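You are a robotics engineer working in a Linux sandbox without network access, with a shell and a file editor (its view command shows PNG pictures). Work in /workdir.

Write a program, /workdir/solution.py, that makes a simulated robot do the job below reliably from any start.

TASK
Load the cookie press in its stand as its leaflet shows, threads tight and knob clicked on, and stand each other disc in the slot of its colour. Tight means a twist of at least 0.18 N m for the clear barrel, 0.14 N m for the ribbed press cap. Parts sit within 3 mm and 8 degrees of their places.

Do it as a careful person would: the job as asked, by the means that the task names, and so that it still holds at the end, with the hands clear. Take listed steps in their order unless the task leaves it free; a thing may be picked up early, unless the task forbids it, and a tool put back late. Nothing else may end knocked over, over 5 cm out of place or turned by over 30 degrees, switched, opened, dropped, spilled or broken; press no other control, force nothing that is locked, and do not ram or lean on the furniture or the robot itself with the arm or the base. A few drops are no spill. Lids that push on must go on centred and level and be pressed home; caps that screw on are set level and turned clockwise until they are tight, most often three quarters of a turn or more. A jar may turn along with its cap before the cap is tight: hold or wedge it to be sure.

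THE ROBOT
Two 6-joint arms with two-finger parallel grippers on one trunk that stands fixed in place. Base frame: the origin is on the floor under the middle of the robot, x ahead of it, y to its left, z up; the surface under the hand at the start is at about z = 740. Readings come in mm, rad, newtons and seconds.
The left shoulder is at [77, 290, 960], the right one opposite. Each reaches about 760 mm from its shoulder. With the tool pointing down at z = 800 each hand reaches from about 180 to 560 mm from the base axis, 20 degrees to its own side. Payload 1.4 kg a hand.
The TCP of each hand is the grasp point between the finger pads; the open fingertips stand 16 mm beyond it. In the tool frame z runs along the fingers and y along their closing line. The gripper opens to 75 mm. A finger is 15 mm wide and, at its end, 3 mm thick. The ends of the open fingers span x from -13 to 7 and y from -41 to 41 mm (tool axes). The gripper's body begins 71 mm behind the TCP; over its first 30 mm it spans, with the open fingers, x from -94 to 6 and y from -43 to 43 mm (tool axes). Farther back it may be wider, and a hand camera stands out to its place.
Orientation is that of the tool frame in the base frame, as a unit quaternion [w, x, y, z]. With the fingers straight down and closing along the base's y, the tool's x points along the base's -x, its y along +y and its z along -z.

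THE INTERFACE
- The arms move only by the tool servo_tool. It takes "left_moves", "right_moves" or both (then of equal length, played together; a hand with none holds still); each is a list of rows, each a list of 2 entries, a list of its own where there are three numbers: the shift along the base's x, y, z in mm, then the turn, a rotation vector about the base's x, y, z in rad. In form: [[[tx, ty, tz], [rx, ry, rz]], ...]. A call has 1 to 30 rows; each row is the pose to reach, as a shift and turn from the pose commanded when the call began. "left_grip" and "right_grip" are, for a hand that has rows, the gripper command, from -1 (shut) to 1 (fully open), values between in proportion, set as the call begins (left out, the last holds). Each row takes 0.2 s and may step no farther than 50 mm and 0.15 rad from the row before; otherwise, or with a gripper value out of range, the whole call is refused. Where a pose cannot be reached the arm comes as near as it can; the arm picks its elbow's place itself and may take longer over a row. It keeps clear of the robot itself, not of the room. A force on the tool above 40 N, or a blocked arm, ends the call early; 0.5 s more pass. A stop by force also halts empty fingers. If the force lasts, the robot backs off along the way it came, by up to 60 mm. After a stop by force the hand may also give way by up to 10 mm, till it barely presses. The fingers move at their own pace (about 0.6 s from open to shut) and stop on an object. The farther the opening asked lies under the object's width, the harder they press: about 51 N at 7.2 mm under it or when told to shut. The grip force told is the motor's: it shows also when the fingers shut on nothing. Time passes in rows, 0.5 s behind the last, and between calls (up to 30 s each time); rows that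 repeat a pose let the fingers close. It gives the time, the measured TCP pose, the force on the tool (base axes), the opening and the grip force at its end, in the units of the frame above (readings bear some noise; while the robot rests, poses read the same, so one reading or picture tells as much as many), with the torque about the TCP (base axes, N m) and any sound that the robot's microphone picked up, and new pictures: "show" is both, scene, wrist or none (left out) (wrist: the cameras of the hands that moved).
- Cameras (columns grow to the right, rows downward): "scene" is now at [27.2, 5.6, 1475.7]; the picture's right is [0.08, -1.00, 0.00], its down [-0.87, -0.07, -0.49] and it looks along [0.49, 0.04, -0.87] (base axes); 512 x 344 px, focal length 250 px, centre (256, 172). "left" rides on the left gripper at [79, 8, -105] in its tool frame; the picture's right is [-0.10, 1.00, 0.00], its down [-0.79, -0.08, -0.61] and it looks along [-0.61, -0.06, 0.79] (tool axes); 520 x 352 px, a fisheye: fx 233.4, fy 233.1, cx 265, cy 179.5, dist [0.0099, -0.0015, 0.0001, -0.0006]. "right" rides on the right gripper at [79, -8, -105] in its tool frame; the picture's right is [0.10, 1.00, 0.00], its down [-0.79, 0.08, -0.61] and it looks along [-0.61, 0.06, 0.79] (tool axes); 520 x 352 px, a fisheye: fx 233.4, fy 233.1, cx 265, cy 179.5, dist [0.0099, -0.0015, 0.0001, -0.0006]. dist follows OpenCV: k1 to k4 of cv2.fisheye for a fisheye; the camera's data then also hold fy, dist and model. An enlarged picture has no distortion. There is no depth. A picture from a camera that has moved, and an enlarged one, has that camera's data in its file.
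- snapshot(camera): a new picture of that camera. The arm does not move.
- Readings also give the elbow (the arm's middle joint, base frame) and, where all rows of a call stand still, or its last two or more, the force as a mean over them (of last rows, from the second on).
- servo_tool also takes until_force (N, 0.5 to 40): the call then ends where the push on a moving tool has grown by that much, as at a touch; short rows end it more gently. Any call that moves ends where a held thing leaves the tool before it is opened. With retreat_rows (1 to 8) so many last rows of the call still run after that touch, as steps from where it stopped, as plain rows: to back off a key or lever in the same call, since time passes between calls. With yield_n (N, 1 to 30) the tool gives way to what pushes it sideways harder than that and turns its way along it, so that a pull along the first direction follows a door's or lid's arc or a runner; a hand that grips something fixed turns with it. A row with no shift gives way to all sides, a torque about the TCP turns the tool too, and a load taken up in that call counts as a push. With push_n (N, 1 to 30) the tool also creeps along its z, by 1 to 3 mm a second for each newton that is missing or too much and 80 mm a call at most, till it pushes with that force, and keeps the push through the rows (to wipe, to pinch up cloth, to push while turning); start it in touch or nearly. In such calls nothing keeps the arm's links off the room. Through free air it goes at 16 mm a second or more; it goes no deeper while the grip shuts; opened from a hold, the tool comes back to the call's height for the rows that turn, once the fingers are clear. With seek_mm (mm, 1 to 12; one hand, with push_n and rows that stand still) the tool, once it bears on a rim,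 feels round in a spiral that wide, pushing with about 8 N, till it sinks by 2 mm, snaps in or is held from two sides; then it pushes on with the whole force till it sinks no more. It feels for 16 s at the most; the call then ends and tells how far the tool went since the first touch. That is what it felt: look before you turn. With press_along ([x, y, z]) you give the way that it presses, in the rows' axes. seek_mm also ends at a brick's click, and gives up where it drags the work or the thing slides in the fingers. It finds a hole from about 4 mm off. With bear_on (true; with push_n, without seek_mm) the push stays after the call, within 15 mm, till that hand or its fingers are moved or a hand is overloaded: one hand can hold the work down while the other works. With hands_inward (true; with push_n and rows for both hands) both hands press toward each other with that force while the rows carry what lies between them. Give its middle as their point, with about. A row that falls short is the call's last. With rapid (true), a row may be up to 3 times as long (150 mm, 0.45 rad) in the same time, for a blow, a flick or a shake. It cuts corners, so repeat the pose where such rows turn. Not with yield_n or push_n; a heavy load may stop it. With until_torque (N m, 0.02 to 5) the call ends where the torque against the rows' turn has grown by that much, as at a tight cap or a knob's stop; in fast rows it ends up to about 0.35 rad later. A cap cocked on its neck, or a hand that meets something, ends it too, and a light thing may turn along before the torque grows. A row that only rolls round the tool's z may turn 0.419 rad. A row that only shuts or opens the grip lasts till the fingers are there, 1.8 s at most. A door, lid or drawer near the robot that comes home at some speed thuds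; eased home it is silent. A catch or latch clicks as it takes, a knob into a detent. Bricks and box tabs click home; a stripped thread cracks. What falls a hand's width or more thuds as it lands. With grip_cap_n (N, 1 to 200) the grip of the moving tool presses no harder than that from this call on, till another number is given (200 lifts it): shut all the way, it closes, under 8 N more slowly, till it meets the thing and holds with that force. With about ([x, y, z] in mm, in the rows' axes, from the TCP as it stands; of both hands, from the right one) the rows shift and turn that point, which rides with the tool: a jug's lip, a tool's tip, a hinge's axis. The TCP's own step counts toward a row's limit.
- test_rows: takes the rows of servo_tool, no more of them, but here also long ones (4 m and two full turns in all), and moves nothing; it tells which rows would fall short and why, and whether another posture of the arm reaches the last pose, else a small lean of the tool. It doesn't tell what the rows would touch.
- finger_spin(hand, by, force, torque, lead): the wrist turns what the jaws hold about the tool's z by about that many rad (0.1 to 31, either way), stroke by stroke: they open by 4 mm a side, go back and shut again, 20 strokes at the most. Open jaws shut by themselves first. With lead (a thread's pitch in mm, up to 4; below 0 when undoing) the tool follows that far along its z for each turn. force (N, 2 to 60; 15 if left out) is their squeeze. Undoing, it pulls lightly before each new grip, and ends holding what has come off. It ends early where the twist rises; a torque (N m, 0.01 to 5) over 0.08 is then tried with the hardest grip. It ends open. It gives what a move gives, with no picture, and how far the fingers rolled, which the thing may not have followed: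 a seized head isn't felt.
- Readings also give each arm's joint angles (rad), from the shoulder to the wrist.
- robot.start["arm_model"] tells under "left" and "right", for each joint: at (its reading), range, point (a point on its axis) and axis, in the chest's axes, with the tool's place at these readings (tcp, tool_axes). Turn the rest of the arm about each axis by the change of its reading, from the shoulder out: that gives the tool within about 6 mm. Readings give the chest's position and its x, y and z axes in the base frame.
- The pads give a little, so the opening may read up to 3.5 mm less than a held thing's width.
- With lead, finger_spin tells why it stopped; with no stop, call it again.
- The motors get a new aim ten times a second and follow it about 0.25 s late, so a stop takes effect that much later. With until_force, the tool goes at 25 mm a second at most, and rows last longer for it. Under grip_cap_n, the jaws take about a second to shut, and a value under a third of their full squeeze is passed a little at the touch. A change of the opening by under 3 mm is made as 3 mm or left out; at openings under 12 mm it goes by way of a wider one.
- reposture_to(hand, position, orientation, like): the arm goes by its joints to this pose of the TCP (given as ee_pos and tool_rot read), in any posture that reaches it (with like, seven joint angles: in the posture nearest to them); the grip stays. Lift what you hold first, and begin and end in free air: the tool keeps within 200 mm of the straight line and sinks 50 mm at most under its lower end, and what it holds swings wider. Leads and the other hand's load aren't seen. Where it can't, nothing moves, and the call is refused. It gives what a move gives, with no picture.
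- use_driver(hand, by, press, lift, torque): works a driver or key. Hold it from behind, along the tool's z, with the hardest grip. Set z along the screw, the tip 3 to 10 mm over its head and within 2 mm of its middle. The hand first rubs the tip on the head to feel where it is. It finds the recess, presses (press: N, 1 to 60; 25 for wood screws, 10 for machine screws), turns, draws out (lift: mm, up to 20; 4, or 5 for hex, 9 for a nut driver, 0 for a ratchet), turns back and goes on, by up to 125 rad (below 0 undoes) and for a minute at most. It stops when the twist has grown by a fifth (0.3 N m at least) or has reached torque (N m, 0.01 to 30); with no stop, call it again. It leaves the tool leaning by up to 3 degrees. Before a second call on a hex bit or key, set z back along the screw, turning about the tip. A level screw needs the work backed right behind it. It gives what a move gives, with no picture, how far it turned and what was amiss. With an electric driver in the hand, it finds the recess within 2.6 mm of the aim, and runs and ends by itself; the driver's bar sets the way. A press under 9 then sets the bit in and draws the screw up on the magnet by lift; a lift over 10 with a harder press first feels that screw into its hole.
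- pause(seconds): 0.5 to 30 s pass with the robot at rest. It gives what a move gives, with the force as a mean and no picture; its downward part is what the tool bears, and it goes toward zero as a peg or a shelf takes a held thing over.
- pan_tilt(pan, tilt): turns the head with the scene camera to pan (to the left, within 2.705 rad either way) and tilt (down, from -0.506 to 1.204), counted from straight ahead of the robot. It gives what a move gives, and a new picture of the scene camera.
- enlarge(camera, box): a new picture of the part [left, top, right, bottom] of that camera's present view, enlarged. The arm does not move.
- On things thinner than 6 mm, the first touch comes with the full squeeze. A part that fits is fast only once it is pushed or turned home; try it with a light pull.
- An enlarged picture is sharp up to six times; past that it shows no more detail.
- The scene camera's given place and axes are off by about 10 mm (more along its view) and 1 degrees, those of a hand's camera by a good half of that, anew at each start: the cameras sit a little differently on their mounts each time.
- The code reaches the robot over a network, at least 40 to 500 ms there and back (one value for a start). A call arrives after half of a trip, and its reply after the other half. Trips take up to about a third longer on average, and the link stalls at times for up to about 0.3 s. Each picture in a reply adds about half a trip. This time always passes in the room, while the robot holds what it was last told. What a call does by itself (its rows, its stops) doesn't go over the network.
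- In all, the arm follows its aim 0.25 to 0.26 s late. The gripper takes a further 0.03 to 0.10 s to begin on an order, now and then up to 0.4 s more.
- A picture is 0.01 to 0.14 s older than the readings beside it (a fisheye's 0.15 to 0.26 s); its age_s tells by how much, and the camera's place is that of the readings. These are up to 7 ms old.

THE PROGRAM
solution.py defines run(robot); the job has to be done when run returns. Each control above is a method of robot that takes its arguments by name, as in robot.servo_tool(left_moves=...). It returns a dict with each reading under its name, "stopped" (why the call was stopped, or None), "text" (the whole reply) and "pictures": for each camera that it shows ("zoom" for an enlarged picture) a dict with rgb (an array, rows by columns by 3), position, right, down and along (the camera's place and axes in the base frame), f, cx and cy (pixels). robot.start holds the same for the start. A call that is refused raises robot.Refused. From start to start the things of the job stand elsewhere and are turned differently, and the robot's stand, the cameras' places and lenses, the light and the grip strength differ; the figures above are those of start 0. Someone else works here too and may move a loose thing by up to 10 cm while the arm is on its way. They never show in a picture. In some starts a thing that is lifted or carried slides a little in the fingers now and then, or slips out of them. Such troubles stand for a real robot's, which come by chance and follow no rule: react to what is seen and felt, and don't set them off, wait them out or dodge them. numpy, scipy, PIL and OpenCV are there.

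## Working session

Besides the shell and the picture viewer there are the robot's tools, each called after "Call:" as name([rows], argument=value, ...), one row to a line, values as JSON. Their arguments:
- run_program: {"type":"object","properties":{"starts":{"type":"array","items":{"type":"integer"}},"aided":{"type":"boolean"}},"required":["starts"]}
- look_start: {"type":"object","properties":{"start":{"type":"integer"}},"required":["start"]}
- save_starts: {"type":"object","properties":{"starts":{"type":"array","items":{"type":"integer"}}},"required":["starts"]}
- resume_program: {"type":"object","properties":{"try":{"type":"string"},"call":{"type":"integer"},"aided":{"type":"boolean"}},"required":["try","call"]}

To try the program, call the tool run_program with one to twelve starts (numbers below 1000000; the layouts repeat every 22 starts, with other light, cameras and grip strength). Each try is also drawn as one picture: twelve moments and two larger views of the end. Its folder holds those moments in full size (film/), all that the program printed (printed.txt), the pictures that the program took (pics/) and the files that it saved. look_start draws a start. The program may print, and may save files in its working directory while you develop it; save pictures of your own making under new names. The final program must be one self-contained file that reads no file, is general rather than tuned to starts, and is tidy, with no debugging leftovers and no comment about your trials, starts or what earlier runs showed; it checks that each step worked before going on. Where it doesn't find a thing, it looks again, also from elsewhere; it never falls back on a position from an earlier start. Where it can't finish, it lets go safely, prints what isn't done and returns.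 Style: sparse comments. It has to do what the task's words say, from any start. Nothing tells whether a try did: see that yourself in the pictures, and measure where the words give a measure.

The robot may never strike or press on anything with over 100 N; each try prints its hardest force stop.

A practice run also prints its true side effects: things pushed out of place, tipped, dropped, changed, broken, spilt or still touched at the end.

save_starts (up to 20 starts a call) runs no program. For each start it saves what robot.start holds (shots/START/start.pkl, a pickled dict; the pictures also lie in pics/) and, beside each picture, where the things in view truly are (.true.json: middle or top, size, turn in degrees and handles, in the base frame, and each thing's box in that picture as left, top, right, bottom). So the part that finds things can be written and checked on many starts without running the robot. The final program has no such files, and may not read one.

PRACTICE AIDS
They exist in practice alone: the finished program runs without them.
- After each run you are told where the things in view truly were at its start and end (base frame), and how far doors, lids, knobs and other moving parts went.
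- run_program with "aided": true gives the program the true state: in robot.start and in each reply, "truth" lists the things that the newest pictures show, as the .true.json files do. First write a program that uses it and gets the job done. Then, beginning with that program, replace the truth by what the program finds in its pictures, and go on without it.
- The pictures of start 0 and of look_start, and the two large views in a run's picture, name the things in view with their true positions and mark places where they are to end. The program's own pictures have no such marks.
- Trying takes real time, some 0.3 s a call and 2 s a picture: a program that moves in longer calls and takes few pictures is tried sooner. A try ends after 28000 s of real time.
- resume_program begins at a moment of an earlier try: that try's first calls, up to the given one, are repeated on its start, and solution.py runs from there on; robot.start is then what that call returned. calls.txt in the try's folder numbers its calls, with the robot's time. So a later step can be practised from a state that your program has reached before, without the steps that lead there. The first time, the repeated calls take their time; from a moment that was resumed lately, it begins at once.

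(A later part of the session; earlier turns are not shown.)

```bash
cd /workdir && cat src/world.py
```

```text
from arm import *
from functools import lru_cache


def shell(r, z0, z1, gap=7.0):
    """Points over the side and top of an upright cylinder."""
    rings = [(r, z) for z in np.linspace(z0, z1, int((z1 - z0) / gap) + 2)] + [(a, z1) for a in np.arange(0, r - 3, gap)]
    return np.vstack([spokes(int(6.3 * a / gap) + 1) * a + z * UP for a, z in rings])


def lattice(low, high, gap):
    axes = [np.linspace(a, b, int(np.ceil((b - a) / gap)) + 1) for a, b in zip(low, high)]
    return np.stack(np.meshgrid(*axes), -1).reshape(-1, 3)


def level(T):
    return pose([*T[:2, 3], TABLE], rz(np.arctan2(T[1, 0], T[0, 0])))


FACE = np.array([(x, z) for z in np.arange(15.35, -8, -0.5)
                 for x in np.arange(4.75, np.interp(z, [-34, 1, 15.6], [-49, -21.3, -6]), -0.5)])


TILTS = (0, 8, 16, 24, 32, 38, 44, 48, 52, -12)
STEEP = (57, 62, -21, -30, -38, -46, -54, -62)
ACROSS = (-90, -75, 75, 90)


class Grip:
    """A way to hold a part: the tool's pose in the part's frame, and the width between the pads."""

    def __init__(self, G, width, tilt, kind, risk=0.0):
        self.G, self.width, self.tilt, self.kind = G, width, tilt, kind
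        self.cost, self.failures = (min(abs(tilt), 90 - abs(tilt)) / 40)**2 + risk, 0

    def moved(self, T):
        other = copy(self)
        other.G = T @ self.G
        return other

    def holds(self, opening):
        return max(self.width - 4.5, 1) < opening < self.width + 3


def from_above(width, low, high, tilts=TILTS, yaw=0, risk=0.0):
    """The pads hold an upright part between two heights, their lowest corner at low."""
    grips = []
    for tilt in tilts:
        R = hand(0, tilt)
        P = FACE[:, :1] * R[:, 0] + FACE[:, 1:] * R[:, 2]
        z = low + 0.25 - P[:, 2].min()
        touching = P[P[:, 2] + z <= min(high, low + 9)]
        grips.append(Grip(pose(R=rz(np.radians(yaw))) @ pose([-touching[:, 0].mean(), 0, z], R), width, tilt, 'above', risk))
    return grips


def from_side(width, z, tilts, pad=(-0.5, 0, 11), risk=2.5):
    """A point of the pads lies on the part's axis at height z."""
    return [Grip(pose(z * UP - hand(0, tilt) @ pad, hand(0, tilt)), width, tilt, 'side', risk) for tilt in tilts]


def by_faces(depth):
    return Grip(pose([24 - depth + 15.6, 0, 1.5], np.array([[0, 0, -1], [-1, 0, 0], [0, 1, 0]])), 3.0, 0, 'faces')


class Part:
    """rests gives the height of the part's middle for each lean, in degrees, at which it can rest."""

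    def __init__(self, name, shape, cover, rests, force, turns=24, either_way=False):
        self.name, self.shape, self.rests, self.force, self.either_way = name, shape, rests, force, either_way
        self.radius, _, self.height = np.max(cover, axis=0)
        self.points = np.vstack([shell(*c) for c in cover])
        self.body = np.vstack([spokes(12) * r * 1.02 + z * UP for r, *ends in cover for z in ends])
        self.planes = solid(self.body)
        self.cover = [drum(r + 1, a, b) for r, a, b in cover]
        self.flip = pose(self.height * UP, rx(np.pi))
        self.likes = [pose(R=rz(2 * np.pi * k / turns)) for k in range(turns)]
        if either_way:
            self.likes += [S @ self.flip for S in self.likes]
        self.T = self.seat = self.slot = None
        self.grips, self.rivals, self.doubt, self.hunts = [], [], 0.12, 0
        self.home = self.sent = self.astray = self.cocked = self.examined = self.ends_known = self.disowned = False

    def centre(self, T=None):
        return apply(self.T if T is None else T, self.height / 2 * UP)

    def doubtful(self):
        """Whether this is the barrel lying on its side, with its top not yet told from its foot."""
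        return self.name == 'clear barrel' and self.T is not None and abs(self.T[2, 2]) < 0.5 and not self.ends_known

    def found_at(self, T):
        same = self.T is not None and T is not None and np.linalg.norm(self.centre() - self.centre(T)) < 15
        self.ends_known &= same and abs(T[:3, 2] @ self.T[:3, 2]) > 0.9
        self.T = T @ self.flip if self.ends_known and T[:3, 2] @ self.T[:3, 2] < 0 else T
        self.examined = False

    def resting(self, lean, yaw=0):
        T = pose(R=rz(np.radians(yaw)) @ ry(np.radians(lean))) @ pose(-self.height / 2 * UP)
        return pose(self.rests.get(lean, -apply(T, self.body)[:, 2].min()) * UP) @ T


SPARES = {'star disc': WARM, 'heart disc': BLUE, 'fish disc': COOL, 'shell disc': WARM}


def make_parts():
    def any_side(width, low, high, middle):
        return from_above(width, low, high) + from_above(width, low, high, STEEP, risk=2.5) + from_side(width, middle, ACROSS)

    ring = Part('nozzle ring', ring_shape(), [(32, 0, 21)], {0: 10.5, 90: 28.3, 180: 10.5}, 25, 6)
    ring.grips = from_above(56.5, 10.5, 21, yaw=30) + from_above(65, 10.5, 21, (44, 48, 52, -38, -46), risk=4) + from_side(65, 10.5, ACROSS)
    tree = Part('tree disc', disc_shape(GREEN), [(24, 0, 3)], {0: 1.5}, 12)
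    tree.grips = from_above(48, 0.3, 3)
    barrel = Part('clear barrel', barrel_shape(), [(24, 0, 95)], {0: 47.5, 90: 24}, 40)
    barrel.grips = from_above(48, 74, 95) + from_side(48, 66, (-62, -54, -46, 46, 54, 62), (-1, 0, 8), 0) + from_side(48, 50, ACROSS)
    dough = Part('dough log', dough_shape(), [(19.5, 0, 50)], {0: 25, 90: 19.5}, 4, either_way=True)
    dough.grips = any_side(39, 38, 47, 25)
    piston = Part('piston', piston_shape(), [(20, 0, 7), (6, 7, 67), (4, 67, 78)], {0: 39, 103: 12.7}, 25)
    piston.grips = from_above(12, 53, 67) + from_side(12, 55, (-62, -54, 54, 60, 66)) + from_side(12, 40, ACROSS)
    cap = Part('press cap', cap_shape(), [(29, 0, 17)], {0: 8.5, 90: 29, 180: 8.5}, 40)
    cap.grips = any_side(58, 3, 15, 8)
    knob = Part('palm knob', knob_shape(), [(11.6, 0, 14), (19, 14, 24), (9, 24, 28)], {0: 14, 63: 16.8, 90: 19, 180: 14}, 40)
    knob.grips = any_side(38, 12.5, 23.4, 18.5)
    for part, grips in ((ring, ring.grips), (barrel, barrel.grips), (cap, cap.grips), (knob, any_side(38, 3.5, 14, 9.5))):
        part.grips = part.grips + [g.moved(part.flip) for g in grips if abs(g.tilt) < 70]
    spares = [Part(name, disc_shape(colour), [(24, 0, 3)], {0: 1.5, 90: 24}, 15, 48, True) for name, colour in SPARES.items()]
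    for spare in spares:
        spare.grips = [by_faces(13)] + from_side(48, 1.5, (-90, -75, -60, -52, -45, -38, 38, 45, 52, 60, 75), risk=0.7)
        spare.grips += from_above(48, 0.3, 3, (0, 16, 32, 38, 44), risk=1.5)
    return {p.name: p for p in (ring, tree, barrel, dough, piston, cap, knob, *spares)}


def box(x, y, z):
    return np.array([(a, b, c) for a in x for b in y for c in z], float)


class Hull:
    """Convex pieces, for quick distances to points."""

    def __init__(self, pieces):
        planes = [solid(p) for p in pieces]
        self.planes, self.first = np.vstack(planes), np.cumsum([0] + [len(p) for p in planes[:-1]])
        self.corners = np.vstack(pieces)

    def distance(self, P):
        return np.maximum.reduceat(P @ self.planes[:, :3].T + self.planes[:, 3], self.first, axis=1).min(initial=99)


@lru_cache(None)
def hand_hull(width, side):
    sections = [(15.6, -6, 3), (1, -21.5, 5), (-11, -31, 7), (-34, -49, 15.5), (-71, -90, 30)]
    pieces = [np.vstack([box((back, 5), (k * width / 2, k * (width / 2 + thick)), (z,)) for z, back, thick in pair])
              for k in (-1, 1) for pair in (sections[:2], sections[1:4], sections[3:])]
    y = 8 if side == 'left' else -8
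    camera = apply(pose((79, y, -105), ry(-0.66)), box((-16, 16), (-16, 16), (-29, 2)))
    return Hull(pieces + [box((-100, 12), (-52, 52), (-135, -65)), box((-85, -3), (-42, 42), (-205, -135)),
                          camera, box((0, 85), (y / 2 - 13, y / 2 + 13), (-140, -104))])


POCKETS = 36.0 * np.arange(4) - 54


def standing(x, z):
    """A disc on its rim with its middle at x and height z, facing along x."""
    return pose([x - 1.5, 0, z], ry(np.pi / 2))


def pocket(k):
    return standing(POCKETS[k], 29)


class World:
    """Where everything is, as far as it is known."""

    def __init__(self, belief):
        self.belief, self.parts = belief, make_parts()
        self.fixtures = {'robot': np.vstack([lattice((160, -430, 760), (160, 430, 895), 15),
                                             lattice((0, -430, 895), (160, 430, 895), 20)])}
        self.stand_points = np.vstack([lattice((-140, -48, DECK), (140, 48, DECK), 8),
                                       spokes(36) * 36 + SOCKET + 8 * UP])
        self.holder = self.table = self.rest = None
        self.slots, self.lodgers, self.pockets = {}, {}, {}

    def settle(self):
        """Parts that sit in the stand or the holder go along with it."""
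        for part in self.parts.values():
            if part.seat is not None:
                part.T = self.belief.stand() @ part.seat
        for k, part in self.pockets.items():
            part.T = self.holder @ pocket(k)

    def loose(self, part):
        return part.seat is None and part not in self.pockets.values()

    def track_rest(self):
        """The disc rest is known by the tree disc that lies on it."""
        disc = self.parts['tree disc']
        if disc.T is not None and disc.seat is None and abs(disc.T[2, 3] - TABLE - 18) < (1.5 if disc.astray else 5):
            self.rest = level(disc.T)

    def on_rest(self, part):
        return self.rest is not None and part.T is not None and np.linalg.norm(part.centre() - apply(self.rest, 19.5 * UP)) < 14

    def ground(self, P, margin=0):
        """The height of what lies under these points: the stand, the holder, the disc rest or the table."""
        height = np.full(len(P), TABLE)
        for T, half, top in ((self.rest, (8, 8), 18), (self.holder, (72, 32), 18), (self.belief.stand(), (140, 48), DECK)):
            if T is not None:
                height[(np.abs(apply(inv(T), P)[:, :2]) < np.add(half, margin)).all(1)] = TABLE + top
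        return height

    def misfit(self, part, T):
        """How far a part at T would be sunk into the ground, or hang over it."""
        P = apply(T, np.vstack([part.body, part.points]))
        return max((self.ground(P, -4) - P[:, 2]).max(), (P[:, 2] - self.ground(P, 4)).min(), 0)

    def unseat(self, part):
        part.T = part.seat = None
        self.lodgers, self.pockets = ({k: p for k, p in places.items() if p is not part}
                                      for places in (self.lodgers, self.pockets))

    def obstacles(self, *leave):
        """Points on all but these parts, and but the surface that a stray one of them lies on."""
        tops = apply(self.belief.stand(), self.stand_points)
        if self.holder is not None:
            tops = np.vstack([tops, apply(self.holder, lattice((-72, -32, 18), (72, 32, 18), 8))])
        for p in leave:
            if p.astray and p.T is not None and self.loose(p):
                low = apply(p.T, p.body)[:, 2].min()
                tops = tops[(np.linalg.norm(tops - p.centre(), axis=1) > 55) | (tops[:, 2] > low + 4)]
        parts = [apply(p.T, p.points) for p in self.parts.values() if p.T is not None and p not in leave]
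        return np.vstack([*self.fixtures.values(), tops, *parts])

    def screens(self, part):
        """The solids that may hide a part from a hand's camera."""
        solids = placed(self.belief.stand(), [prism(rectangle(140, 48), 0, DECK - 2.5)])
        if self.holder is not None:
            solids += placed(self.holder, [prism(rectangle(72, 32), 0, 15.5)])
        return solids + [s for p in self.parts.values() if p.T is not None and p is not part
                         and np.linalg.norm(p.centre() - part.centre()) < 200 for s in placed(p.T, p.cover)]


# the robot keeps the gripper's housing in front of or above this edge of its trunk
TRUNK = np.array([170, 0, 925])
HOUSING = np.vstack([lattice((-95, y, -135), (5, y, -66), 35) for y in (-61, 61)])


def clearance(side, q, T, width, points, load=None):
    """Room between the obstacles and an arm whose tool is at T. load is a held part with its pose in the tool."""
    hull = hand_hull(int(width), side)
    near = points[np.abs(points - apply(T, (-20, 0, -60))).max(1) < 260]
    P = apply(inv(T), near)
    heights = apply(T, hull.corners)[:, 2] - TABLE
    room = [hull.distance(P[np.abs(P - (0, 0, -95)).max(1) < 150]), heights[hull.corners[:, 2] < -20].min()]
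    if heights.min() < -0.6:
        return heights.min()
    read, joints, _ = fk(side, q)
    room.append(((apply(read, HOUSING) - TRUNK) * [1, 0, 1] + [0, abs(read[1, 3]) - 520, 0]).max(1).min())
    for centre in (joints[3], joints[4], 0.7 * joints[3] + 0.3 * joints[2]):
        room.append(np.linalg.norm(near - centre, axis=1).min(initial=199) - 48)
    if load is not None:
        part, H = load
        P = apply(inv(H), P)
        P = P[np.abs(P).max(1) < 140]
        room += [(P @ part.planes[:, :3].T + part.planes[:, 3]).max(1).min(initial=99),
                 apply(T @ H, part.body)[:, 2].min() - TABLE]
    return min(room)


def strain(q, spare):
    """How awkward a posture is; infinite if it can't be taken."""
    margin = np.minimum(q - LOW, HIGH - q).min()
    if spare < 1 or margin < 0.04:
        return np.inf
    stretch = (max(55 - spare, 0) / 25)**2 + (max(9 - spare, 0) / 4)**2
    return stretch + (max(0.2 - margin, 0) / 0.12)**2 + 0.25 * q[5]**2 + 0.8 * q[4]**2


def opening_for(grip):
    return float(np.clip(grip.width + 19, 27, 75))


def pose_cost(arm, T, width, points, rise, limit=np.inf):
    """The cost of having the tool at T and of coming down to it from rise above."""
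    if T[2, 2] > -0.35:
        return np.inf
    stops = [(S, *arm.joints(S, rough=True)) for S in (T, pose(rise * UP) @ T)]
    cost = max(strain(q, spare + 5 * i) for i, (_, q, spare) in enumerate(stops)) + 3 * T[2, 1]**2
    if cost >= limit:
        return np.inf
    room = min(clearance(arm.side, q, S, width, points) for S, q, _ in stops)
    return np.inf if room < 2.5 else cost + (max(13 - room, 0) / 5)**2


def unseen(arm, tool, part, screens):
    """The share of a resting part that the hand's camera can't see."""
    return hidden(apply(part.T, part.body), (tool @ arm.mount)[:3, 3], screens).mean()


def raised(arm, T, z):
    """Joint readings for the tool at height z or higher over T, drawn toward the shoulder where it must be."""
    inward = (SH[arm.side] - T[:3, 3]) * [1, 1, 0]
    for back in (0, 30, 60, 100, 150, 200):
        q, spare = arm.joints(pose(max(z - T[2, 3], 0) * UP + back * inward / np.linalg.norm(inward)) @ T, rough=True)
        q = np.clip(q, LOW + 0.04, HIGH - 0.04)
        if spare > 12:
            break
    return q


WAYS = np.vstack([UP, spokes(8), (spokes(8) + UP) * 0.7])


def route(arm, goal, width, points, load=None):
    """Joint stops that bring the arm to the goal clear of everything, or None."""
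    def place(q):
        return arm.tool_at(q, rough=True)

    def room(q):
        return clearance(arm.side, q, place(q), width, points, load)

    def way_out(q):
        stops = [q]
        while room(stops[-1]) < 26 and len(stops) < 9:
            steps = [np.clip(arm.joints(pose(12 * d) @ place(stops[-1]), rough=True)[0], LOW + 0.02, HIGH - 0.02) for d in WAYS]
            stops.append(max(steps, key=room))
        return stops

    def free(stops, wanted, slope):
        fine = [q for a, b in zip(stops, stops[1:]) for q in np.linspace(a, b, int(np.abs(b - a).max() / 0.04) + 2)[1:]]
        spots = np.array([place(q)[:3, 3] for q in fine])
        needs = np.minimum(wanted, np.minimum(*(r - 1 + slope * np.linalg.norm(spots - T[:3, 3], axis=1) for r, T in ends)))
        return all(room(fine[i]) >= needs[i] for i in np.argsort(np.arange(len(fine)) % 4, kind='stable'))

    def links(first, last):
        yield []
        for z in (830, 860, 895, 935, 980, 1030):
            a, b, middle = (raised(arm, place(q), z) for q in (first, last, (first + last) / 2))
            yield from ([middle], [a], [b], [a, b], [a, middle, b])
        rng = np.random.default_rng(0)
        for _ in range(40):
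            a, b = (raised(arm, T, T[2, 3] + rng.uniform(0, 90)) for T in map(place, (first, last)))
            yield [a, np.clip((a + b) / 2 + [0, -0.5, 0, 0, 0, 0] + rng.normal(0, 0.25, 6), LOW + 0.1, HIGH - 0.1), b]

    ends = [(room(q), place(q)) for q in (arm.q, goal)]
    for escape, wanted, slope in ((False, 22, 0.2), (True, 22, 0.12), (True, 11, 0.03)):
        out, back = (way_out(q) if escape else [q] for q in (arm.q, goal))
        for via in links(out[-1], back[-1]):
            if free(out + via + back[::-1], wanted, slope):
                return out[1:] + via + back[::-1]
    return None
```

```bash
cd /workdir && head -c 29000 src/job.py
```

```text
from plan import *
from contextlib import suppress
from itertools import product


PADS = np.array([0.0, 0.0, 10.0])


class Job:
    def __init__(self, robot):
        self.robot, self.belief = robot, Belief()
        self.world = World(self.belief)
        self.survey = Survey(robot, self.world)
        self.arms = [Arm(robot, side, self.belief) for side in ('left', 'right')]
        self.taken = None

    def note(self, *words, **things):
        pass

    # moving about

    def travel(self, arm, goal, opening=None):
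        """Takes the arm to a pose, or to joint readings, around whatever stands in the way."""
        parking = goal.ndim == 1
        for other in self.arms:
            if other is not arm and not parking:
                self.park(other)
        arm.aim()
        points = self.world.obstacles(*(arm.load or ())[:1])
        stops = route(arm, goal if parking else arm.joints(goal)[0], max(arm.width, opening or 0), points, arm.load)
        if stops is None:
            raise Trouble('no free way for the arm')
        arm.parked = False
        self.must(arm.swing(stops, grip=opening, hold=int(not parking)))

    def must(self, reply):
        if reply['stopped']:
            raise Trouble(reply['stopped'])
        return reply

    def park(self, arm):
        if not arm.parked:
            self.travel(arm, arm.aside)
            arm.parked = True

    def look_around(self):
        for arm in self.arms:
            self.park(arm)
        for pan in (0.0, 0.3, -0.3):
            self.survey.shoot(pan)
            if self.survey.read(*(arm.load[0] for arm in self.arms if arm.load)):
                self.note('survey', {p.name: p.T is not None and np.r_[p.centre(), np.degrees(np.arccos(p.T[2, 2].clip(-1, 1)))].round().astype(int).tolist() for p in self.world.parts.values() if not p.home and p not in self.world.pockets.values()})
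                return
        raise Trouble('the stand is not in sight')

    def start(self):
        for arm in self.arms:
            found = arm.find_fingers()
            self.must(arm.swing([arm.aside]))
            arm.parked = True
            if not (found or arm.find_fingers()):
                raise Trouble(f'the {arm.side} camera does not show its fingers')
        self.look_around()
        self.persist(self.calibrate)

    def calibrate(self, mishaps):
        """Each hand looks at the stand from two sides, which ties the arms and the head to it."""
        for arm in self.arms:
            for turn in (-40, 40):
                self.travel(arm, self.viewpoint(arm, turn + 8 * mishaps))
                view = arm.wide()
                self.see_stand(arm, view, radius=48 + 14 * mishaps)
            arm.palette = Palette(view, self.survey.palette)
        return self.survey.read()

    def viewpoint(self, arm, turn):
        target = apply(self.belief.stand(), DECK * UP)
        d = target - SH[arm.side]
        yaw = np.degrees(np.arctan2(d[1], d[0])) + turn
        poses = [pose(target - R @ (arm.mount[:3, 3] + reach * ry(0.2) @ arm.mount[:3, 2]), R)
                 for reach in (290, 340, 400, 470) for tilt in (0, 15, 30) for R in (hand(yaw, tilt), hand(yaw - turn / 2, tilt))]
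        points = self.world.obstacles()
        costs = [pose_cost(arm, lifted(T, -35), 75, points, 35) + 0.15 * i for i, T in enumerate(poses)]
        if not np.isfinite(min(costs)):
            raise Trouble('no place to look from')
        return poses[int(np.argmin(costs))]

    # looking with the hand

    def blocks(self, arm, *leave):
        held = placed(arm.tool() @ arm.load[1], arm.load[0].cover) if arm.load and arm.load[0] not in leave else []
        near = [s for p in self.world.parts.values() if p.T is not None and p not in leave
                and np.linalg.norm(p.centre() - arm.tool()[:3, 3]) < 260 for s in placed(p.T, p.cover)]
        return arm.blocks() + held + near

    def around(self, seat):
        return apply(self.belief.stand(), spokes(8) * (42 if seat[2, 2] > 0.5 else 55) + seat[:3, 3] * [1, 1, 0] + 28 * UP)

    def see_stand(self, arm, view, radius=None):
        """Finds the stand, with the parts that sit fast in it, and so learns the arm's errors too."""
        self.belief.loosen_stand(0.3, 0.15)
        fast = [p for p in self.world.parts.values() if p.home and p.name in ('nozzle ring', 'clear barrel', 'press cap')]
        shape = Group([(self.survey.stand_shape, pose())] + [(p.shape, p.seat) for p in fast])
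        blocks = self.blocks(arm, *fast)
        guess = self.belief.stand()
        for last in (False, True):
            prior, update = self.belief.sight(arm.camera, self.belief.stand, np.zeros((6, 6)))
            fix = search(shape, view, guess, prior, blocks, radius)
            self.note('stand', fix=fix, shape=shape, view=view, blocks=blocks, was=guess, prior=prior, arm=arm)
            if fix.support > 0.6 or last:
                break
            self.belief.touched(arm.side)
            self.belief.loosen_stand(2, 1)
        if fix.support < 0.4 or fix.count < 20:
            raise Trouble('the stand is not where it was')
        update(fix)
        view.T = arm.camera()
        self.world.settle()

    def see_part(self, arm, part, unsure=7.0):
        """Finds a resting part from close by. It is taken to rest flat unless a leaning pose fits clearly better."""
        def attempt(guess, lean):
            lies = abs(guess[2, 2]) < 0.5
            others = swivelled(guess, part.centre(guess), (-8, 8) if unsure > 3 and (len(part.likes) == 6 or lies) else ())
            if lies and part.name == 'clear barrel':
                prior = spread(unsure, lean / 4, lean / 4, unsure)
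                return search(barrel_outline(), view, guess, prior, blocks, others=others, rough=True), lambda fix: fix.T
            prior, update = self.belief.sight(arm.camera, lambda x: guess, spread(unsure, 0.3 + lean / 4 + unsure / 10, lean, unsure))
            return search(part.shape, view, guess, prior, blocks, others=others), update

        def merit(found):
            return found[0].support - 0.08 * part.astray * max(self.world.misfit(part, found[0].T) - 4, 0)

        view = arm.close_up(np.vstack([apply(part.T, part.body) + 2.5 * unsure * u for u in spokes(4)]))
        blocks, guesses, part.rivals = arm.blocks() + self.world.screens(part), [part.T] + part.rivals, []
        if part.astray and unsure > 5 and part.name != 'clear barrel':
            guesses += [T for score, T in self.survey.stray_poses(part, view, arm.palette, part.centre()) if score > 0.8]
        lean = 5.0 if part.name == 'dough log' else max(part.height / 60, 0.3)
        fix, update = flat = max((attempt(guess, lean) for guess in guesses), key=merit)
        if unsure > 3 and (part.astray or fix.support < 0.5):
            if part.name == 'piston':
                guesses += [pose(T[:3, 3], rot(a * np.cross(T[:3, 2], UP))) @ pose(R=T[:3, :3]) for T in guesses for a in (0.25, 0.5)]
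            leaning = max((attempt(guess, 11) for guess in guesses), key=merit)
            self.note('leaning', merit(flat), merit(leaning), len(guesses))
            if merit(leaning) > max(merit(flat) + 0.14, 0.5):
                fix, update = leaning
        self.note(part.name, fix=fix, shape=part.shape, view=view, blocks=blocks, was=part.T, arm=arm)
        if fix.support <= 0.3:
            if part.name in HUES:
                part.astray = part.disowned = False
            raise Trouble(f'the {part.name} is not where it was')
        part.T = update(fix)
        self.world.track_rest()

    def see_spare(self, arm, part):
        """Finds a disc by the holder that it stands in, and makes sure of its colour."""
        world, guess = self.world, self.world.holder
        view = arm.close_up(apply(guess, box((-105, 105), (-42, 42), (0, 50))))
        blocks = self.blocks(arm)
        prior, update = self.belief.sight(arm.camera, lambda x: guess, spread(12, 1, 0.2, 4))
        fix = search(self.survey.holder_shape, view, guess, prior, blocks, 20, [guess @ pose((x, 0, 0)) for x in (-36, 36)])
        self.note('holder', fix=fix, shape=self.survey.holder_shape, view=view, blocks=blocks, was=guess, prior=prior, arm=arm)
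        if fix.support < 0.4:
            raise Trouble('the holder is not where it was')
        world.holder = update(fix)
        world.settle()
        view.T = arm.camera()
        hue = rim_hue(arm.palette, view, part.T)
        self.note('hue', hue)
        if np.linalg.norm(hue) > 0.7 and max(HUES, key=lambda name: hue @ HUES[name]) != part.name:
            inmates = list(world.pockets.values())
            for inmate in inmates:
                world.unseat(inmate)
            self.survey.fill_pockets(inmates, lambda T: rim_hue(arm.palette, view, T))
            part.astray = part.disowned = world.loose(part)
            raise Trouble(f'the {part.name} is not where it was')

    def examine(self, part):
        """Looks at a loose part from where nothing hides it, and tells the top of the lying barrel from its foot."""
        points, screens, looks = self.world.obstacles(), self.world.screens(part), []
        for arm, yaw, tilt in product(self.arms, range(-120, 121, 10), range(-12, 40, 12)):
            R = hand(yaw, tilt)
            sight = R @ ry(0.35) @ arm.mount[:3, 2]
            T = pose(part.centre() - R @ arm.mount[:3, 3] - 215 * sight, R)
            if not part.doubtful() or abs(sight @ part.T[:3, 2]) < 0.13:
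                looks.append((pose_cost(arm, T, 75, points, 10) + 8 * unseen(arm, T, part, screens) + (tilt / 20)**2, arm, T))
        cost, arm, T = min(looks, key=lambda look: look[0])
        if np.isfinite(cost):
            self.travel(arm, T, 75)
            self.see_part(arm, part)
        if np.isfinite(cost) and part.doubtful():
            score = uprightness(part, *(arm.close_up(apply(S, cylinder(24, -4, 12))) for S in (part.T, part.T @ part.flip)))
            self.note('ends', score, part.T[:3, 2])
            part.T = part.T @ part.flip if score < 0 else part.T
            part.ends_known, part.doubt = abs(score) >= part.doubt, max(part.doubt - 0.06, 0)
        part.examined = True

    def see_load(self, arm, view):
        """Finds how the part sits in the fingers."""
        part, H = arm.load
        T, blocks = arm.tool() @ H, arm.blocks()
        both = np.kron(np.eye(2), arm.tool()[:3, :3])
        tight = both @ np.diag(np.array([0.7, 0.4, 0.7, *np.radians([0.5, 0.8, 0.5])])**2) @ both.T
        fix = refine(part.shape, [view], T, tight, blocks, (2, 1.2, 0.8, 0.5, 0.5), plain=True)
        for drop, margin in ((0, 1.08), (9, 1.2), (18, 1.2)):
            S = lifted(T, -drop)
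            free = search(part.shape, view, S, spread(3, 3, 3, 5), blocks, plain=True,
                          others=swivelled(S, S[:3, 3], (-6, 6) if len(part.likes) == 6 else ()))
            if free.count > margin * fix.count + 2:
                self.note('slid', drop, fix.count, free.count)
                fix = free
        self.note('held ' + part.name, fix=fix, shape=part.shape, view=view, blocks=blocks, was=T)
        if fix.support > 0.35:
            arm.load = part, inv(arm.tool()) @ fix.T

    def inspect(self, arm, part, put_there=True):
        """Whether the part is down in the seat that it was last carried to."""
        slot = part.slot
        seat, part.seat = seat_of(self.world, part, slot)[0], None
        part.T = self.belief.stand() @ seat
        view = arm.close_up(np.vstack([apply(part.T, part.body), self.around(seat)]))
        self.see_stand(arm, view)
        T, part.T = self.belief.stand() @ seat, None
        blocks = arm.blocks() + placed(self.belief.stand(), self.survey.stand_shape.solids)
        blocks += [s for p in self.world.parts.values() if p.seat is not None for s in placed(p.T, p.shape.solids)]
        fix = search(part.shape, view, T, spread(1.5, 4, 4, 3), blocks)
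        self.note('seated ' + part.name, fix=fix, shape=part.shape, view=view, blocks=blocks, was=T, arm=arm)
        high = fix.support > 0.5 and between(T, fix.T)[2] > 2.8
        if part.name == 'tree disc':
            there, high = tone_share(arm.palette, view, apply(T, spokes(48) * 21 + 3 * UP), blocks, 'green') > 0.5, False
        elif part.name in HUES:
            there = suits(part.name, rim_hue(arm.palette, view, T)) and (put_there or fix.support > 0.45)
        elif part.name == 'dough log':
            there = put_there or hue_of(arm.palette, view, apply(T, np.vstack([spokes(16) * r + 50 * UP for r in (5, 10, 14)])), 0)[0] > 0.3
        else:
            there = fix.support > (0.3 if put_there else 0.5)
        if there:
            part.seat = inv(self.belief.stand()) @ fix.T if high else seat
            part.home = not high and slot is None and part.name not in FASTENED
            if part.name in HUES:
                self.world.lodgers[self.world.slots[part.name] if slot is None else slot] = part
        part.astray |= not there
        self.world.settle()
        return there and not high

    def hunt(self, part):
        """Looks with the hands for a part that the head doesn't see: in its seat, and all around."""
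        part.astray = part.disowned = True
        for arm, turn in product(self.arms, (-40, 40)):
            self.travel(arm, self.viewpoint(arm, turn), 75)
            if part.sent:
                self.inspect(arm, part, put_there=False)
            if part.T is None:
                self.survey.seek(part, [arm.wide()], arm.close_up, arm.palette)
            if part.T is not None:
                return
        part.disowned, part.hunts = False, part.hunts + 1
        raise Trouble(f'the {part.name} is not in sight')

    # taking and leaving

    def touch_down(self, arm, tool, middle, look):
        """Sets the fingertips down beside a disc that lies flat."""
        for again in range(4):
            if again:
                self.must(arm.go(lifted(tool(), 24)))
            self.must(arm.go(arm.poised(tool(), 10), step=7, hold=2))
            look(1.5)
            arm.trim(middle, apply(tool(), middle), 0.7, 6, dipping=True)
            self.must(arm.dip(middle, apply(tool(), middle)[2] - 3))
            self.belief.touched(arm.side)
            off = apply(arm.tool(), middle) - apply(tool(), middle)
            self.note('touched', off, arm.reply[arm.side + '_force'])
            if np.linalg.norm(off[:2]) < 2 + 0.5 * again and off[2] < 1.5 + 0.3 * again:
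                return

    def grasp(self, part, option):
        """Shuts the fingers on a resting part; gives up early if it lies otherwise than the plan took it to."""
        arm, grip = option.arm, option.grip

        def tool():
            return part.T @ option.like @ grip.G

        def look(unsure):
            if unseen(arm, arm.tool(), part, self.world.screens(part)) < 0.6:
                self.see_part(arm, part, unsure)
            elif unsure > 3:
                with suppress(Trouble):
                    self.see_stand(arm, arm.wide())

        planned, rise = tool(), rise_over(part, part.T, tool())
        if self.world.loose(part) and not part.examined and unseen(arm, lifted(planned, rise), part, self.world.screens(part)) > 0.4:
            self.examine(part)
            return False
        self.travel(arm, lifted(planned, rise), opening_for(grip))
        if part.seat is not None:
            self.see_stand(arm, arm.close_up(self.around(part.seat)))
        elif part in self.world.pockets.values():
            self.see_spare(arm, part)
        else:
            look(3.5 if part.examined else 7.0)
        if np.linalg.norm(between(planned, tool()) * [1, 1, 1, 80, 80, 80]) > 16:
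            return False
        grip.failures += part.astray
        thin = part.height < 5 and grip.kind == 'above' and part.seat is None
        if thin and part.T[2, 2]**2 > 0.99 and not self.world.on_rest(part):
            self.touch_down(arm, tool, apply(inv(grip.G), 1.5 * UP), look)
        else:
            self.must(arm.go(lifted(tool(), rise - 16), step=9, hold=1))
            arm.trim(PADS, apply(tool(), PADS), 2, 3)
            self.must(arm.go(tool(), step=7, hold=2))
            if thin:
                look(1.0)
            for again in range(4):
                if again and between(tool(), arm.tool())[2] > 9:
                    grip.failures += 1
                    raise Trouble(f'the hand does not get down to the {part.name}')
                if abs(between(tool(), arm.tool())[2]) > (0.9 if thin else 2):
                    self.must(arm.go(lifted(tool(), 12), hold=1))
                    self.must(arm.go(tool(), step=5, hold=2))
            arm.relax()
            arm.trim(PADS, apply(tool(), PADS), 1.2, 4)
        self.note('at grasp', between(tool(), arm.tool()))
        arm.grip(0, grip_cap_n=part.force)
        self.note('gripped', arm.width, arm.reply[arm.side + '_grasp_force'], between(tool(), arm.tool()))
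        if not grip.holds(arm.width):
            arm.grip(opening_for(grip), grip_cap_n=200)
            part.disowned = True
            raise Trouble(f'the fingers missed the {part.name}')
        grip.failures = 0
        centre = pose(grip.G[:3, 3] * [0, 0, 1] if grip.kind != 'faces' else grip.G[:3, 3])
        wanted = inv(grip.G) @ centre
        off = between(wanted, inv(arm.tool()) @ part.T @ option.like @ centre) * [1, 0, 1, 0, 1, 0]
        arm.load, self.taken = (part, nudge(wanted, off) @ inv(centre)), option
        return True

    def lift(self, arm):
        part, H = arm.load
        rise = rise_over(part, arm.tool() @ H, arm.tool())
        if part.seat is not None:
            rise = max(rise, seat_of(self.world, part)[1] + 10)
        self.world.unseat(part)
        self.belief.touched(arm.side)
        self.must(arm.go(lifted(arm.tool(), 8), lifted(arm.tool(), rise + 4), step=14))

    def let_go(self, arm, grip, rise, hold_still=False):
        part, H = arm.load
        part.T, part.examined, arm.load = arm.tool() @ H, False, None
        if not hold_still:
            self.must(arm.relax())
        self.must(arm.grip(opening_for(grip), grip_cap_n=200))
        self.must(arm.go(lifted(arm.tool(), max(rise, rise_over(part, part.T, arm.tool()))), hold=1))
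        self.belief.touched(arm.side)

    def set_down(self, option, T):
        arm, part = option.arm, option.arm.load[0]

        def tool(h):
            return lifted(T @ option.like @ inv(arm.load[1]), h)

        self.travel(arm, tool(25))
        self.see_load(arm, arm.close_up(apply(arm.tool() @ arm.load[1], part.body)))
        self.must(arm.go(tool(7), hold=1))
        if between(tool(7), arm.tool())[2] < 5:
            self.must(arm.go(tool(-3), step=3, hold=1, free=False))
        self.note('set down', between(tool(0), arm.tool()))
        self.let_go(arm, option.grip, 20)
        part.T = pose((part.centre() - part.centre(T)) * [1, 1, 0]) @ T

    def insert(self, option, slot):
        """Brings the held part into its seat, as far as it goes with a push. False if it doesn't go in."""
        arm, part = option.arm, option.arm.load[0]
        seat, entry = seat_of(self.world, part, slot)
        short = SHORT.get(part.name, 0)

        def tool(h):
            return lifted(self.belief.stand() @ seat @ option.like @ inv(arm.load[1]), h)

        def look():
            view = arm.close_up(np.vstack([self.around(seat), apply(arm.tool() @ arm.load[1], part.body)]))
            if option.grip.kind != 'faces':
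                self.see_load(arm, view)
            self.see_stand(arm, view)

        def gap():
            return apply(arm.tool(), foot())[2] - apply(tool(0), foot())[2]

        def foot():
            body = apply(arm.tool() @ arm.load[1], part.body)
            return apply(inv(arm.tool()), body[body[:, 2] < body[:, 2].min() + 3].mean(0))

        self.travel(arm, tool(entry + 28))
        look()
        for shift in np.vstack([np.zeros((2, 3)), 1.3 * spokes(3), 2.2 * spokes(5, 1)]):
            self.must(arm.go(arm.poised(tool(entry), 8), step=7, hold=2))
            if gap() > entry + 16:
                return False
            look()
            arm.trim(foot(), apply(tool(entry), foot()) + shift, 0.5, 6, dipping=True)
            self.note('poised', between(tool(entry), arm.tool()))
            self.must(arm.dip(foot(), apply(tool(entry), foot())[2] - (3 if entry - short < 3 else 8)))
            self.note('dipped', between(tool(entry), arm.tool()), arm.reply[arm.side + '_force'])
            self.belief.touched(arm.side)
            if entry - short < 3 or gap() < entry - (3.6 if part.name in TWIST else 2.2):
                break
            self.must(arm.go(tool(entry + 24)))
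        else:
            return False
        if part.name == 'tree disc':
            look()
            arm.trim(foot(), apply(tool(short), foot()), 0.4, 8)
            self.note('trimmed', between(tool(short), arm.tool()), arm.reply[arm.side + '_force'])
        else:
            self.must(arm.go(tool(short), step=6, hold=1, free=False))
            self.note('down', between(tool(short), arm.tool()), arm.reply[arm.side + '_force'], sounds(arm.reply))
        if part.name not in SHORT:
            self.must(arm.follow([arm.joints(tool(max(gap() - 3, 0)))[0]] * 2, press=(0, 3), hold=2))
            self.note('pressed', between(tool(short), arm.tool()), arm.reply[arm.side + '_force'], sounds(arm.reply))
        part.seat = seat
        return True

    def click(self, option, part):
        """Pushes the knob on, harder and harder, till it is heard to snap or bears more than a loose one could."""
        arm = option.arm
        q = arm.joints(self.belief.stand() @ part.seat @ option.like @ inv(arm.load[1]))[0]
        for force in (6, 11, 15, 18, 22, 26, 31):
            reply = arm.follow([q] * 2, press=(force - 3, force), hold=2)
            self.note('pressed', force, between(arm.tool_at(q), arm.tool()), arm.reply[arm.side + '_force'], sounds(reply), reply['stopped'])
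            if 'snap' in reply['text']:
                return True
        return reply[arm.side + '_force'][2] > 27

    def twist(self, arm, axis, wanted):
        """Winds the wrist up against the thread; whether it bore this twist over the joints' friction."""
        before, start = arm.tool(), arm.aim()
        about = apply(arm.read @ inv(before), axis)
        for angle in np.arange(0.05, 0.24, 0.02):
            reply = self.must(arm.send([pose(about, rot(-angle * arm.to_read(UP))) @ pose(-about) @ start] * 3))
            lever = (arm.tool()[:3, 3] - axis) / 1000
            torque = (reply[arm.side + '_wrist_torque'] + np.cross(lever, reply[arm.side + '_force']))[2] - 0.12
            self.note('twist', angle, torque, between(before, arm.tool()))
            if torque >= wanted:
                return True
        return False

    def screw(self, option, part, degrees):
        """Turns the part stroke by stroke, clockwise or, below zero, back. True if it came tight."""
        arm, grip, H = option.arm, option.grip, option.arm.load[1]
        T = self.belief.stand() @ part.seat @ option.like
        first, last = stroke_range(arm, part, grip, lifted(T, 11), self.world.obstacles(part))[::int(np.sign(degrees))]
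        self.note('strokes', first, last)

        def state():
            now = inv(T) @ arm.tool() @ H
            return np.degrees(np.arctan2(now[1, 0], now[0, 0])) * T[2, 2], now[2, 3] * T[2, 2], np.hypot(*now[:2, 3])

        def turn(to, step, h):
            angles = np.linspace(state()[0], to, int(abs(to - state()[0]) / step) + 2)[1:]
            return [arm.joints(lifted(S @ inv(H), h))[0] for S in swivelled(T, T[:3, 3], angles)]

        turned, height = 0, state()[1]
        for _ in range(40):
            start, h, _ = state()
            reply = arm.follow(turn(last, 6.5, h), **(dict(press=4, until_torque=0.25) if degrees > 0 else {}))
            self.note('stroke', between(T, arm.tool() @ H), reply['stopped'], 100 * np.array(reply[arm.side + '_wrist_torque']), reply[arm.side + '_force'], sounds(reply))
            if degrees > 0 and not turned and (state()[1] > 8.5 or state()[2] > 6.5):
                self.lift(arm)
                raise Trouble(f'the {part.name} rides on the rim')
            tight = degrees > 0 and reply['stopped'] and self.twist(arm, T[:3, 3], TWIST[part.name] + 0.18)
            turned += abs(state()[0] - start)
            if tight or turned > abs(degrees):
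                return bool(tight)
            if abs(state()[0] - last) < 15:
                arm.send([fk(arm.side, arm.q)[0]] * 2, grip=opening_for(grip) - 6, grip_cap_n=200)
                H = inv(grip.G)
                arm.load = part, H
                self.must(arm.follow(turn(first, 7.8, max(height - np.sign(degrees) * PITCH * turned / 360, 0))))
                arm.grip(0, grip_cap_n=part.force)
            if not grip.holds(arm.width):
                break
        return False

    def fasten(self, option):
        """Screws or clicks the part that is held in its seat, lets it go and checks on it."""
        arm, part = option.arm, option.arm.load[0]
        fast = self.screw(option, part, 1350) if part.name in TWIST else part.name != 'palm knob' or self.click(option, part)
        if part.name in TWIST and not fast and option.grip.holds(arm.width):
            self.lift(arm)
            if part.name == 'clear barrel':
                arm.load, part.ends_known = (part, arm.load[1] @ part.flip), True
                self.taken.grip = min(part.grips, key=lambda g: np.abs(g.G - part.flip @ option.grip.G).max())
            raise Trouble(f'the thread of the {part.name} does not take')
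        self.let_go(arm, option.grip, 20, part.name in SHORT)
        if not self.inspect(arm, part):
            part.cocked = part.name in TWIST and part.seat is not None
            raise Trouble(f'the {part.name} is not down in its seat')
        if not fast:
            raise Trouble(f'the {part.name} is not fast')
        part.home = part.slot is None

    # the job

    def back_off(self, arm):
        arm.go(lifted(arm.tool(), 25), hold=3, free=False)

    def recover(self):
        """Gets the hands clear after a mishap, and finds out afresh where everything is."""
        for arm in self.arms:
            part = arm.load and arm.load[0]
            if part and part.seat is not None:
                self.let_go(arm, self.taken.grip, 20)
            elif not arm.parked:
                self.back_off(arm)
            if arm.load and not self.taken.grip.holds(arm.width):
                seat = self.belief.stand() @ seat_of(self.world, part, part.slot)[0]
                near = part.sent and np.linalg.norm(between(seat, arm.tool() @ arm.load[1])[:2]) < 60
                arm.load, part.astray = None, True
                arm.grip(75, grip_cap_n=200)
                if near:
                    self.inspect(arm, part, put_there=False)
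        self.world.settle()
        self.look_around()

    def carry(self, part, aside):
        """Takes a part one stage nearer to its place, or aside. True if it was carried anywhere."""
        arm = next((a for a in self.arms if a.load), None)
        if arm is None and part.T is None:
            return self.hunt(part)
        if arm is None and self.world.loose(part) and not part.examined and (part.astray or part.doubtful()):
            self.examine(part)
        if arm is None and not aside and part.name in STACK and (others := in_the_way(self.world, self.arms, part)):
            return self.place(others[0], aside=True)
        move = plan_move(self.world, self.arms, part, arm and {(arm, self.taken.grip): self.taken}, aside)
        if not np.isfinite(move.cost):
            raise Trouble(f'no way to take the {part.name} to its place')
        self.note('plan', part.name, move.take.arm.side, move.take.grip.kind, move.take.grip.tilt, move.take.cost, move.leave.cost,
                  move.slot, None if move.spot is None else move.spot[:3, 2:])
        if arm is None and not self.grasp(part, move.take):
            return False
        part.slot, part.sent = move.slot, move.spot is None
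        if part.name in FASTENED and part.seat is not None:
            part.seat = seat_of(self.world, part)[0]
            if not part.cocked:
                return self.fasten(move.take)
            self.screw(move.take, part, -1000)
            part.cocked = False
        if arm is None:
            self.lift(move.take.arm)
        if move.spot is not None:
            self.set_down(move.leave, move.spot)
        elif self.insert(move.leave, move.slot):
            self.fasten(move.leave)
        else:
            self.back_off(move.leave.arm)
            if part.name in STACK:
                self.carry(part, aside=True)
            raise Trouble(f'the {part.name} does not go in')
        return True

    def persist(self, step):
        """Repeats a step till it tells that it is done, and recovers after each mishap."""
        mishaps, shaken = 0, False
        for _ in range(24):
```

```bash
cd /workdir && tail -c +29001 src/job.py
```

```text
            try:
                if shaken:
                    self.recover()
                shaken = False
                if step(mishaps):
                    return
            except (Trouble, self.robot.Refused) as why:
                self.note('TROUBLE', why)
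                mishaps, shaken = mishaps + 1, True
                if mishaps > 5:
                    raise
        raise Trouble('the work does not get on')

    def place(self, part, aside=False):
        def step(mishaps):
            self.save(part.name)
            part.astray |= mishaps > 1
            return part.home or self.carry(part, aside) and aside

        self.persist(step)

    def free_spares(self):
        """Spare discs that the press would hem in are taken out beforehand, and wait in the slots of others."""
        world = self.world
        hindered = {p: hindrance(world, self.arms, p) for p in world.pockets.values()}
        for spare in sorted(hindered, key=hindered.get, reverse=True):
            if hindered[spare] > (2 if other_slots(world, spare) else 8):
                self.place(spare, aside=True)

    def work(self):
        world = self.world
        spares = [world.parts[name] for name in HUES]
        for part in map(world.parts.get, STACK):
            if part.name == 'clear barrel' and not part.home:
                self.free_spares()
            self.place(part)
        while spares := [p for p in spares if not p.home]:
            ready = [p for p in spares if world.slots[p.name] not in world.lodgers]
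            moves = {p: plan_move(world, self.arms, p) for p in ready if p.T is not None}
            self.place(max(ready, key=lambda p: p in moves and (1 + (moves[p].slot is not None)) * np.isfinite(moves[p].cost)))
        for arm in self.arms:
            self.park(arm)

    def put_down(self, arm):
        """Leaves the held part on the table, however it lies in the fingers."""
        part, H = arm.load
        points, poses = self.world.obstacles(), []
        for spot, yaw, tilt in product(free_spots(self.world, self.arms, part, 50), range(-90, 91, 30), (0, 20, 40)):
            R = hand(yaw, tilt)
            body = apply(pose(R=R) @ H, part.body)
            poses.append(pose(spot - [*body.mean(0)[:2], min(body[:, 2].min(), -20) - 12], R))
        self.travel(arm, min(poses, key=lambda T: pose_cost(arm, T, 75, points, 30)))
        arm.go(lifted(arm.tool(), -14), step=4, free=False)

    def give_up(self):
        """Puts down what is held and takes the hands away."""
        for arm in self.arms:
            with suppress(Exception):
                if arm.load and arm.load[0].seat is None and self.taken.grip.holds(arm.width):
                    self.carry(arm.load[0], aside=True)
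            with suppress(Exception):
                if arm.load and arm.load[0].seat is None and self.taken.grip.holds(arm.width):
                    self.put_down(arm)
                if arm.load:
                    self.let_go(arm, self.taken.grip, 30)
            with suppress(Exception):
                if not arm.parked:
                    self.back_off(arm)
                self.park(arm)


def run(robot):
    job = Job(robot)
    try:
        job.start()
        job.work()
    except Exception as why:
        job.give_up()
        print(f'Stopped: {why}. Not done:', ', '.join(p.name for p in job.world.parts.values() if not p.home) or 'nothing')


def sounds(reply):
    return [l for l in reply['text'].split('\n') if not l.startswith(('left', 'right', 'time', 'chest', 'head pan', 'stopped'))]
```

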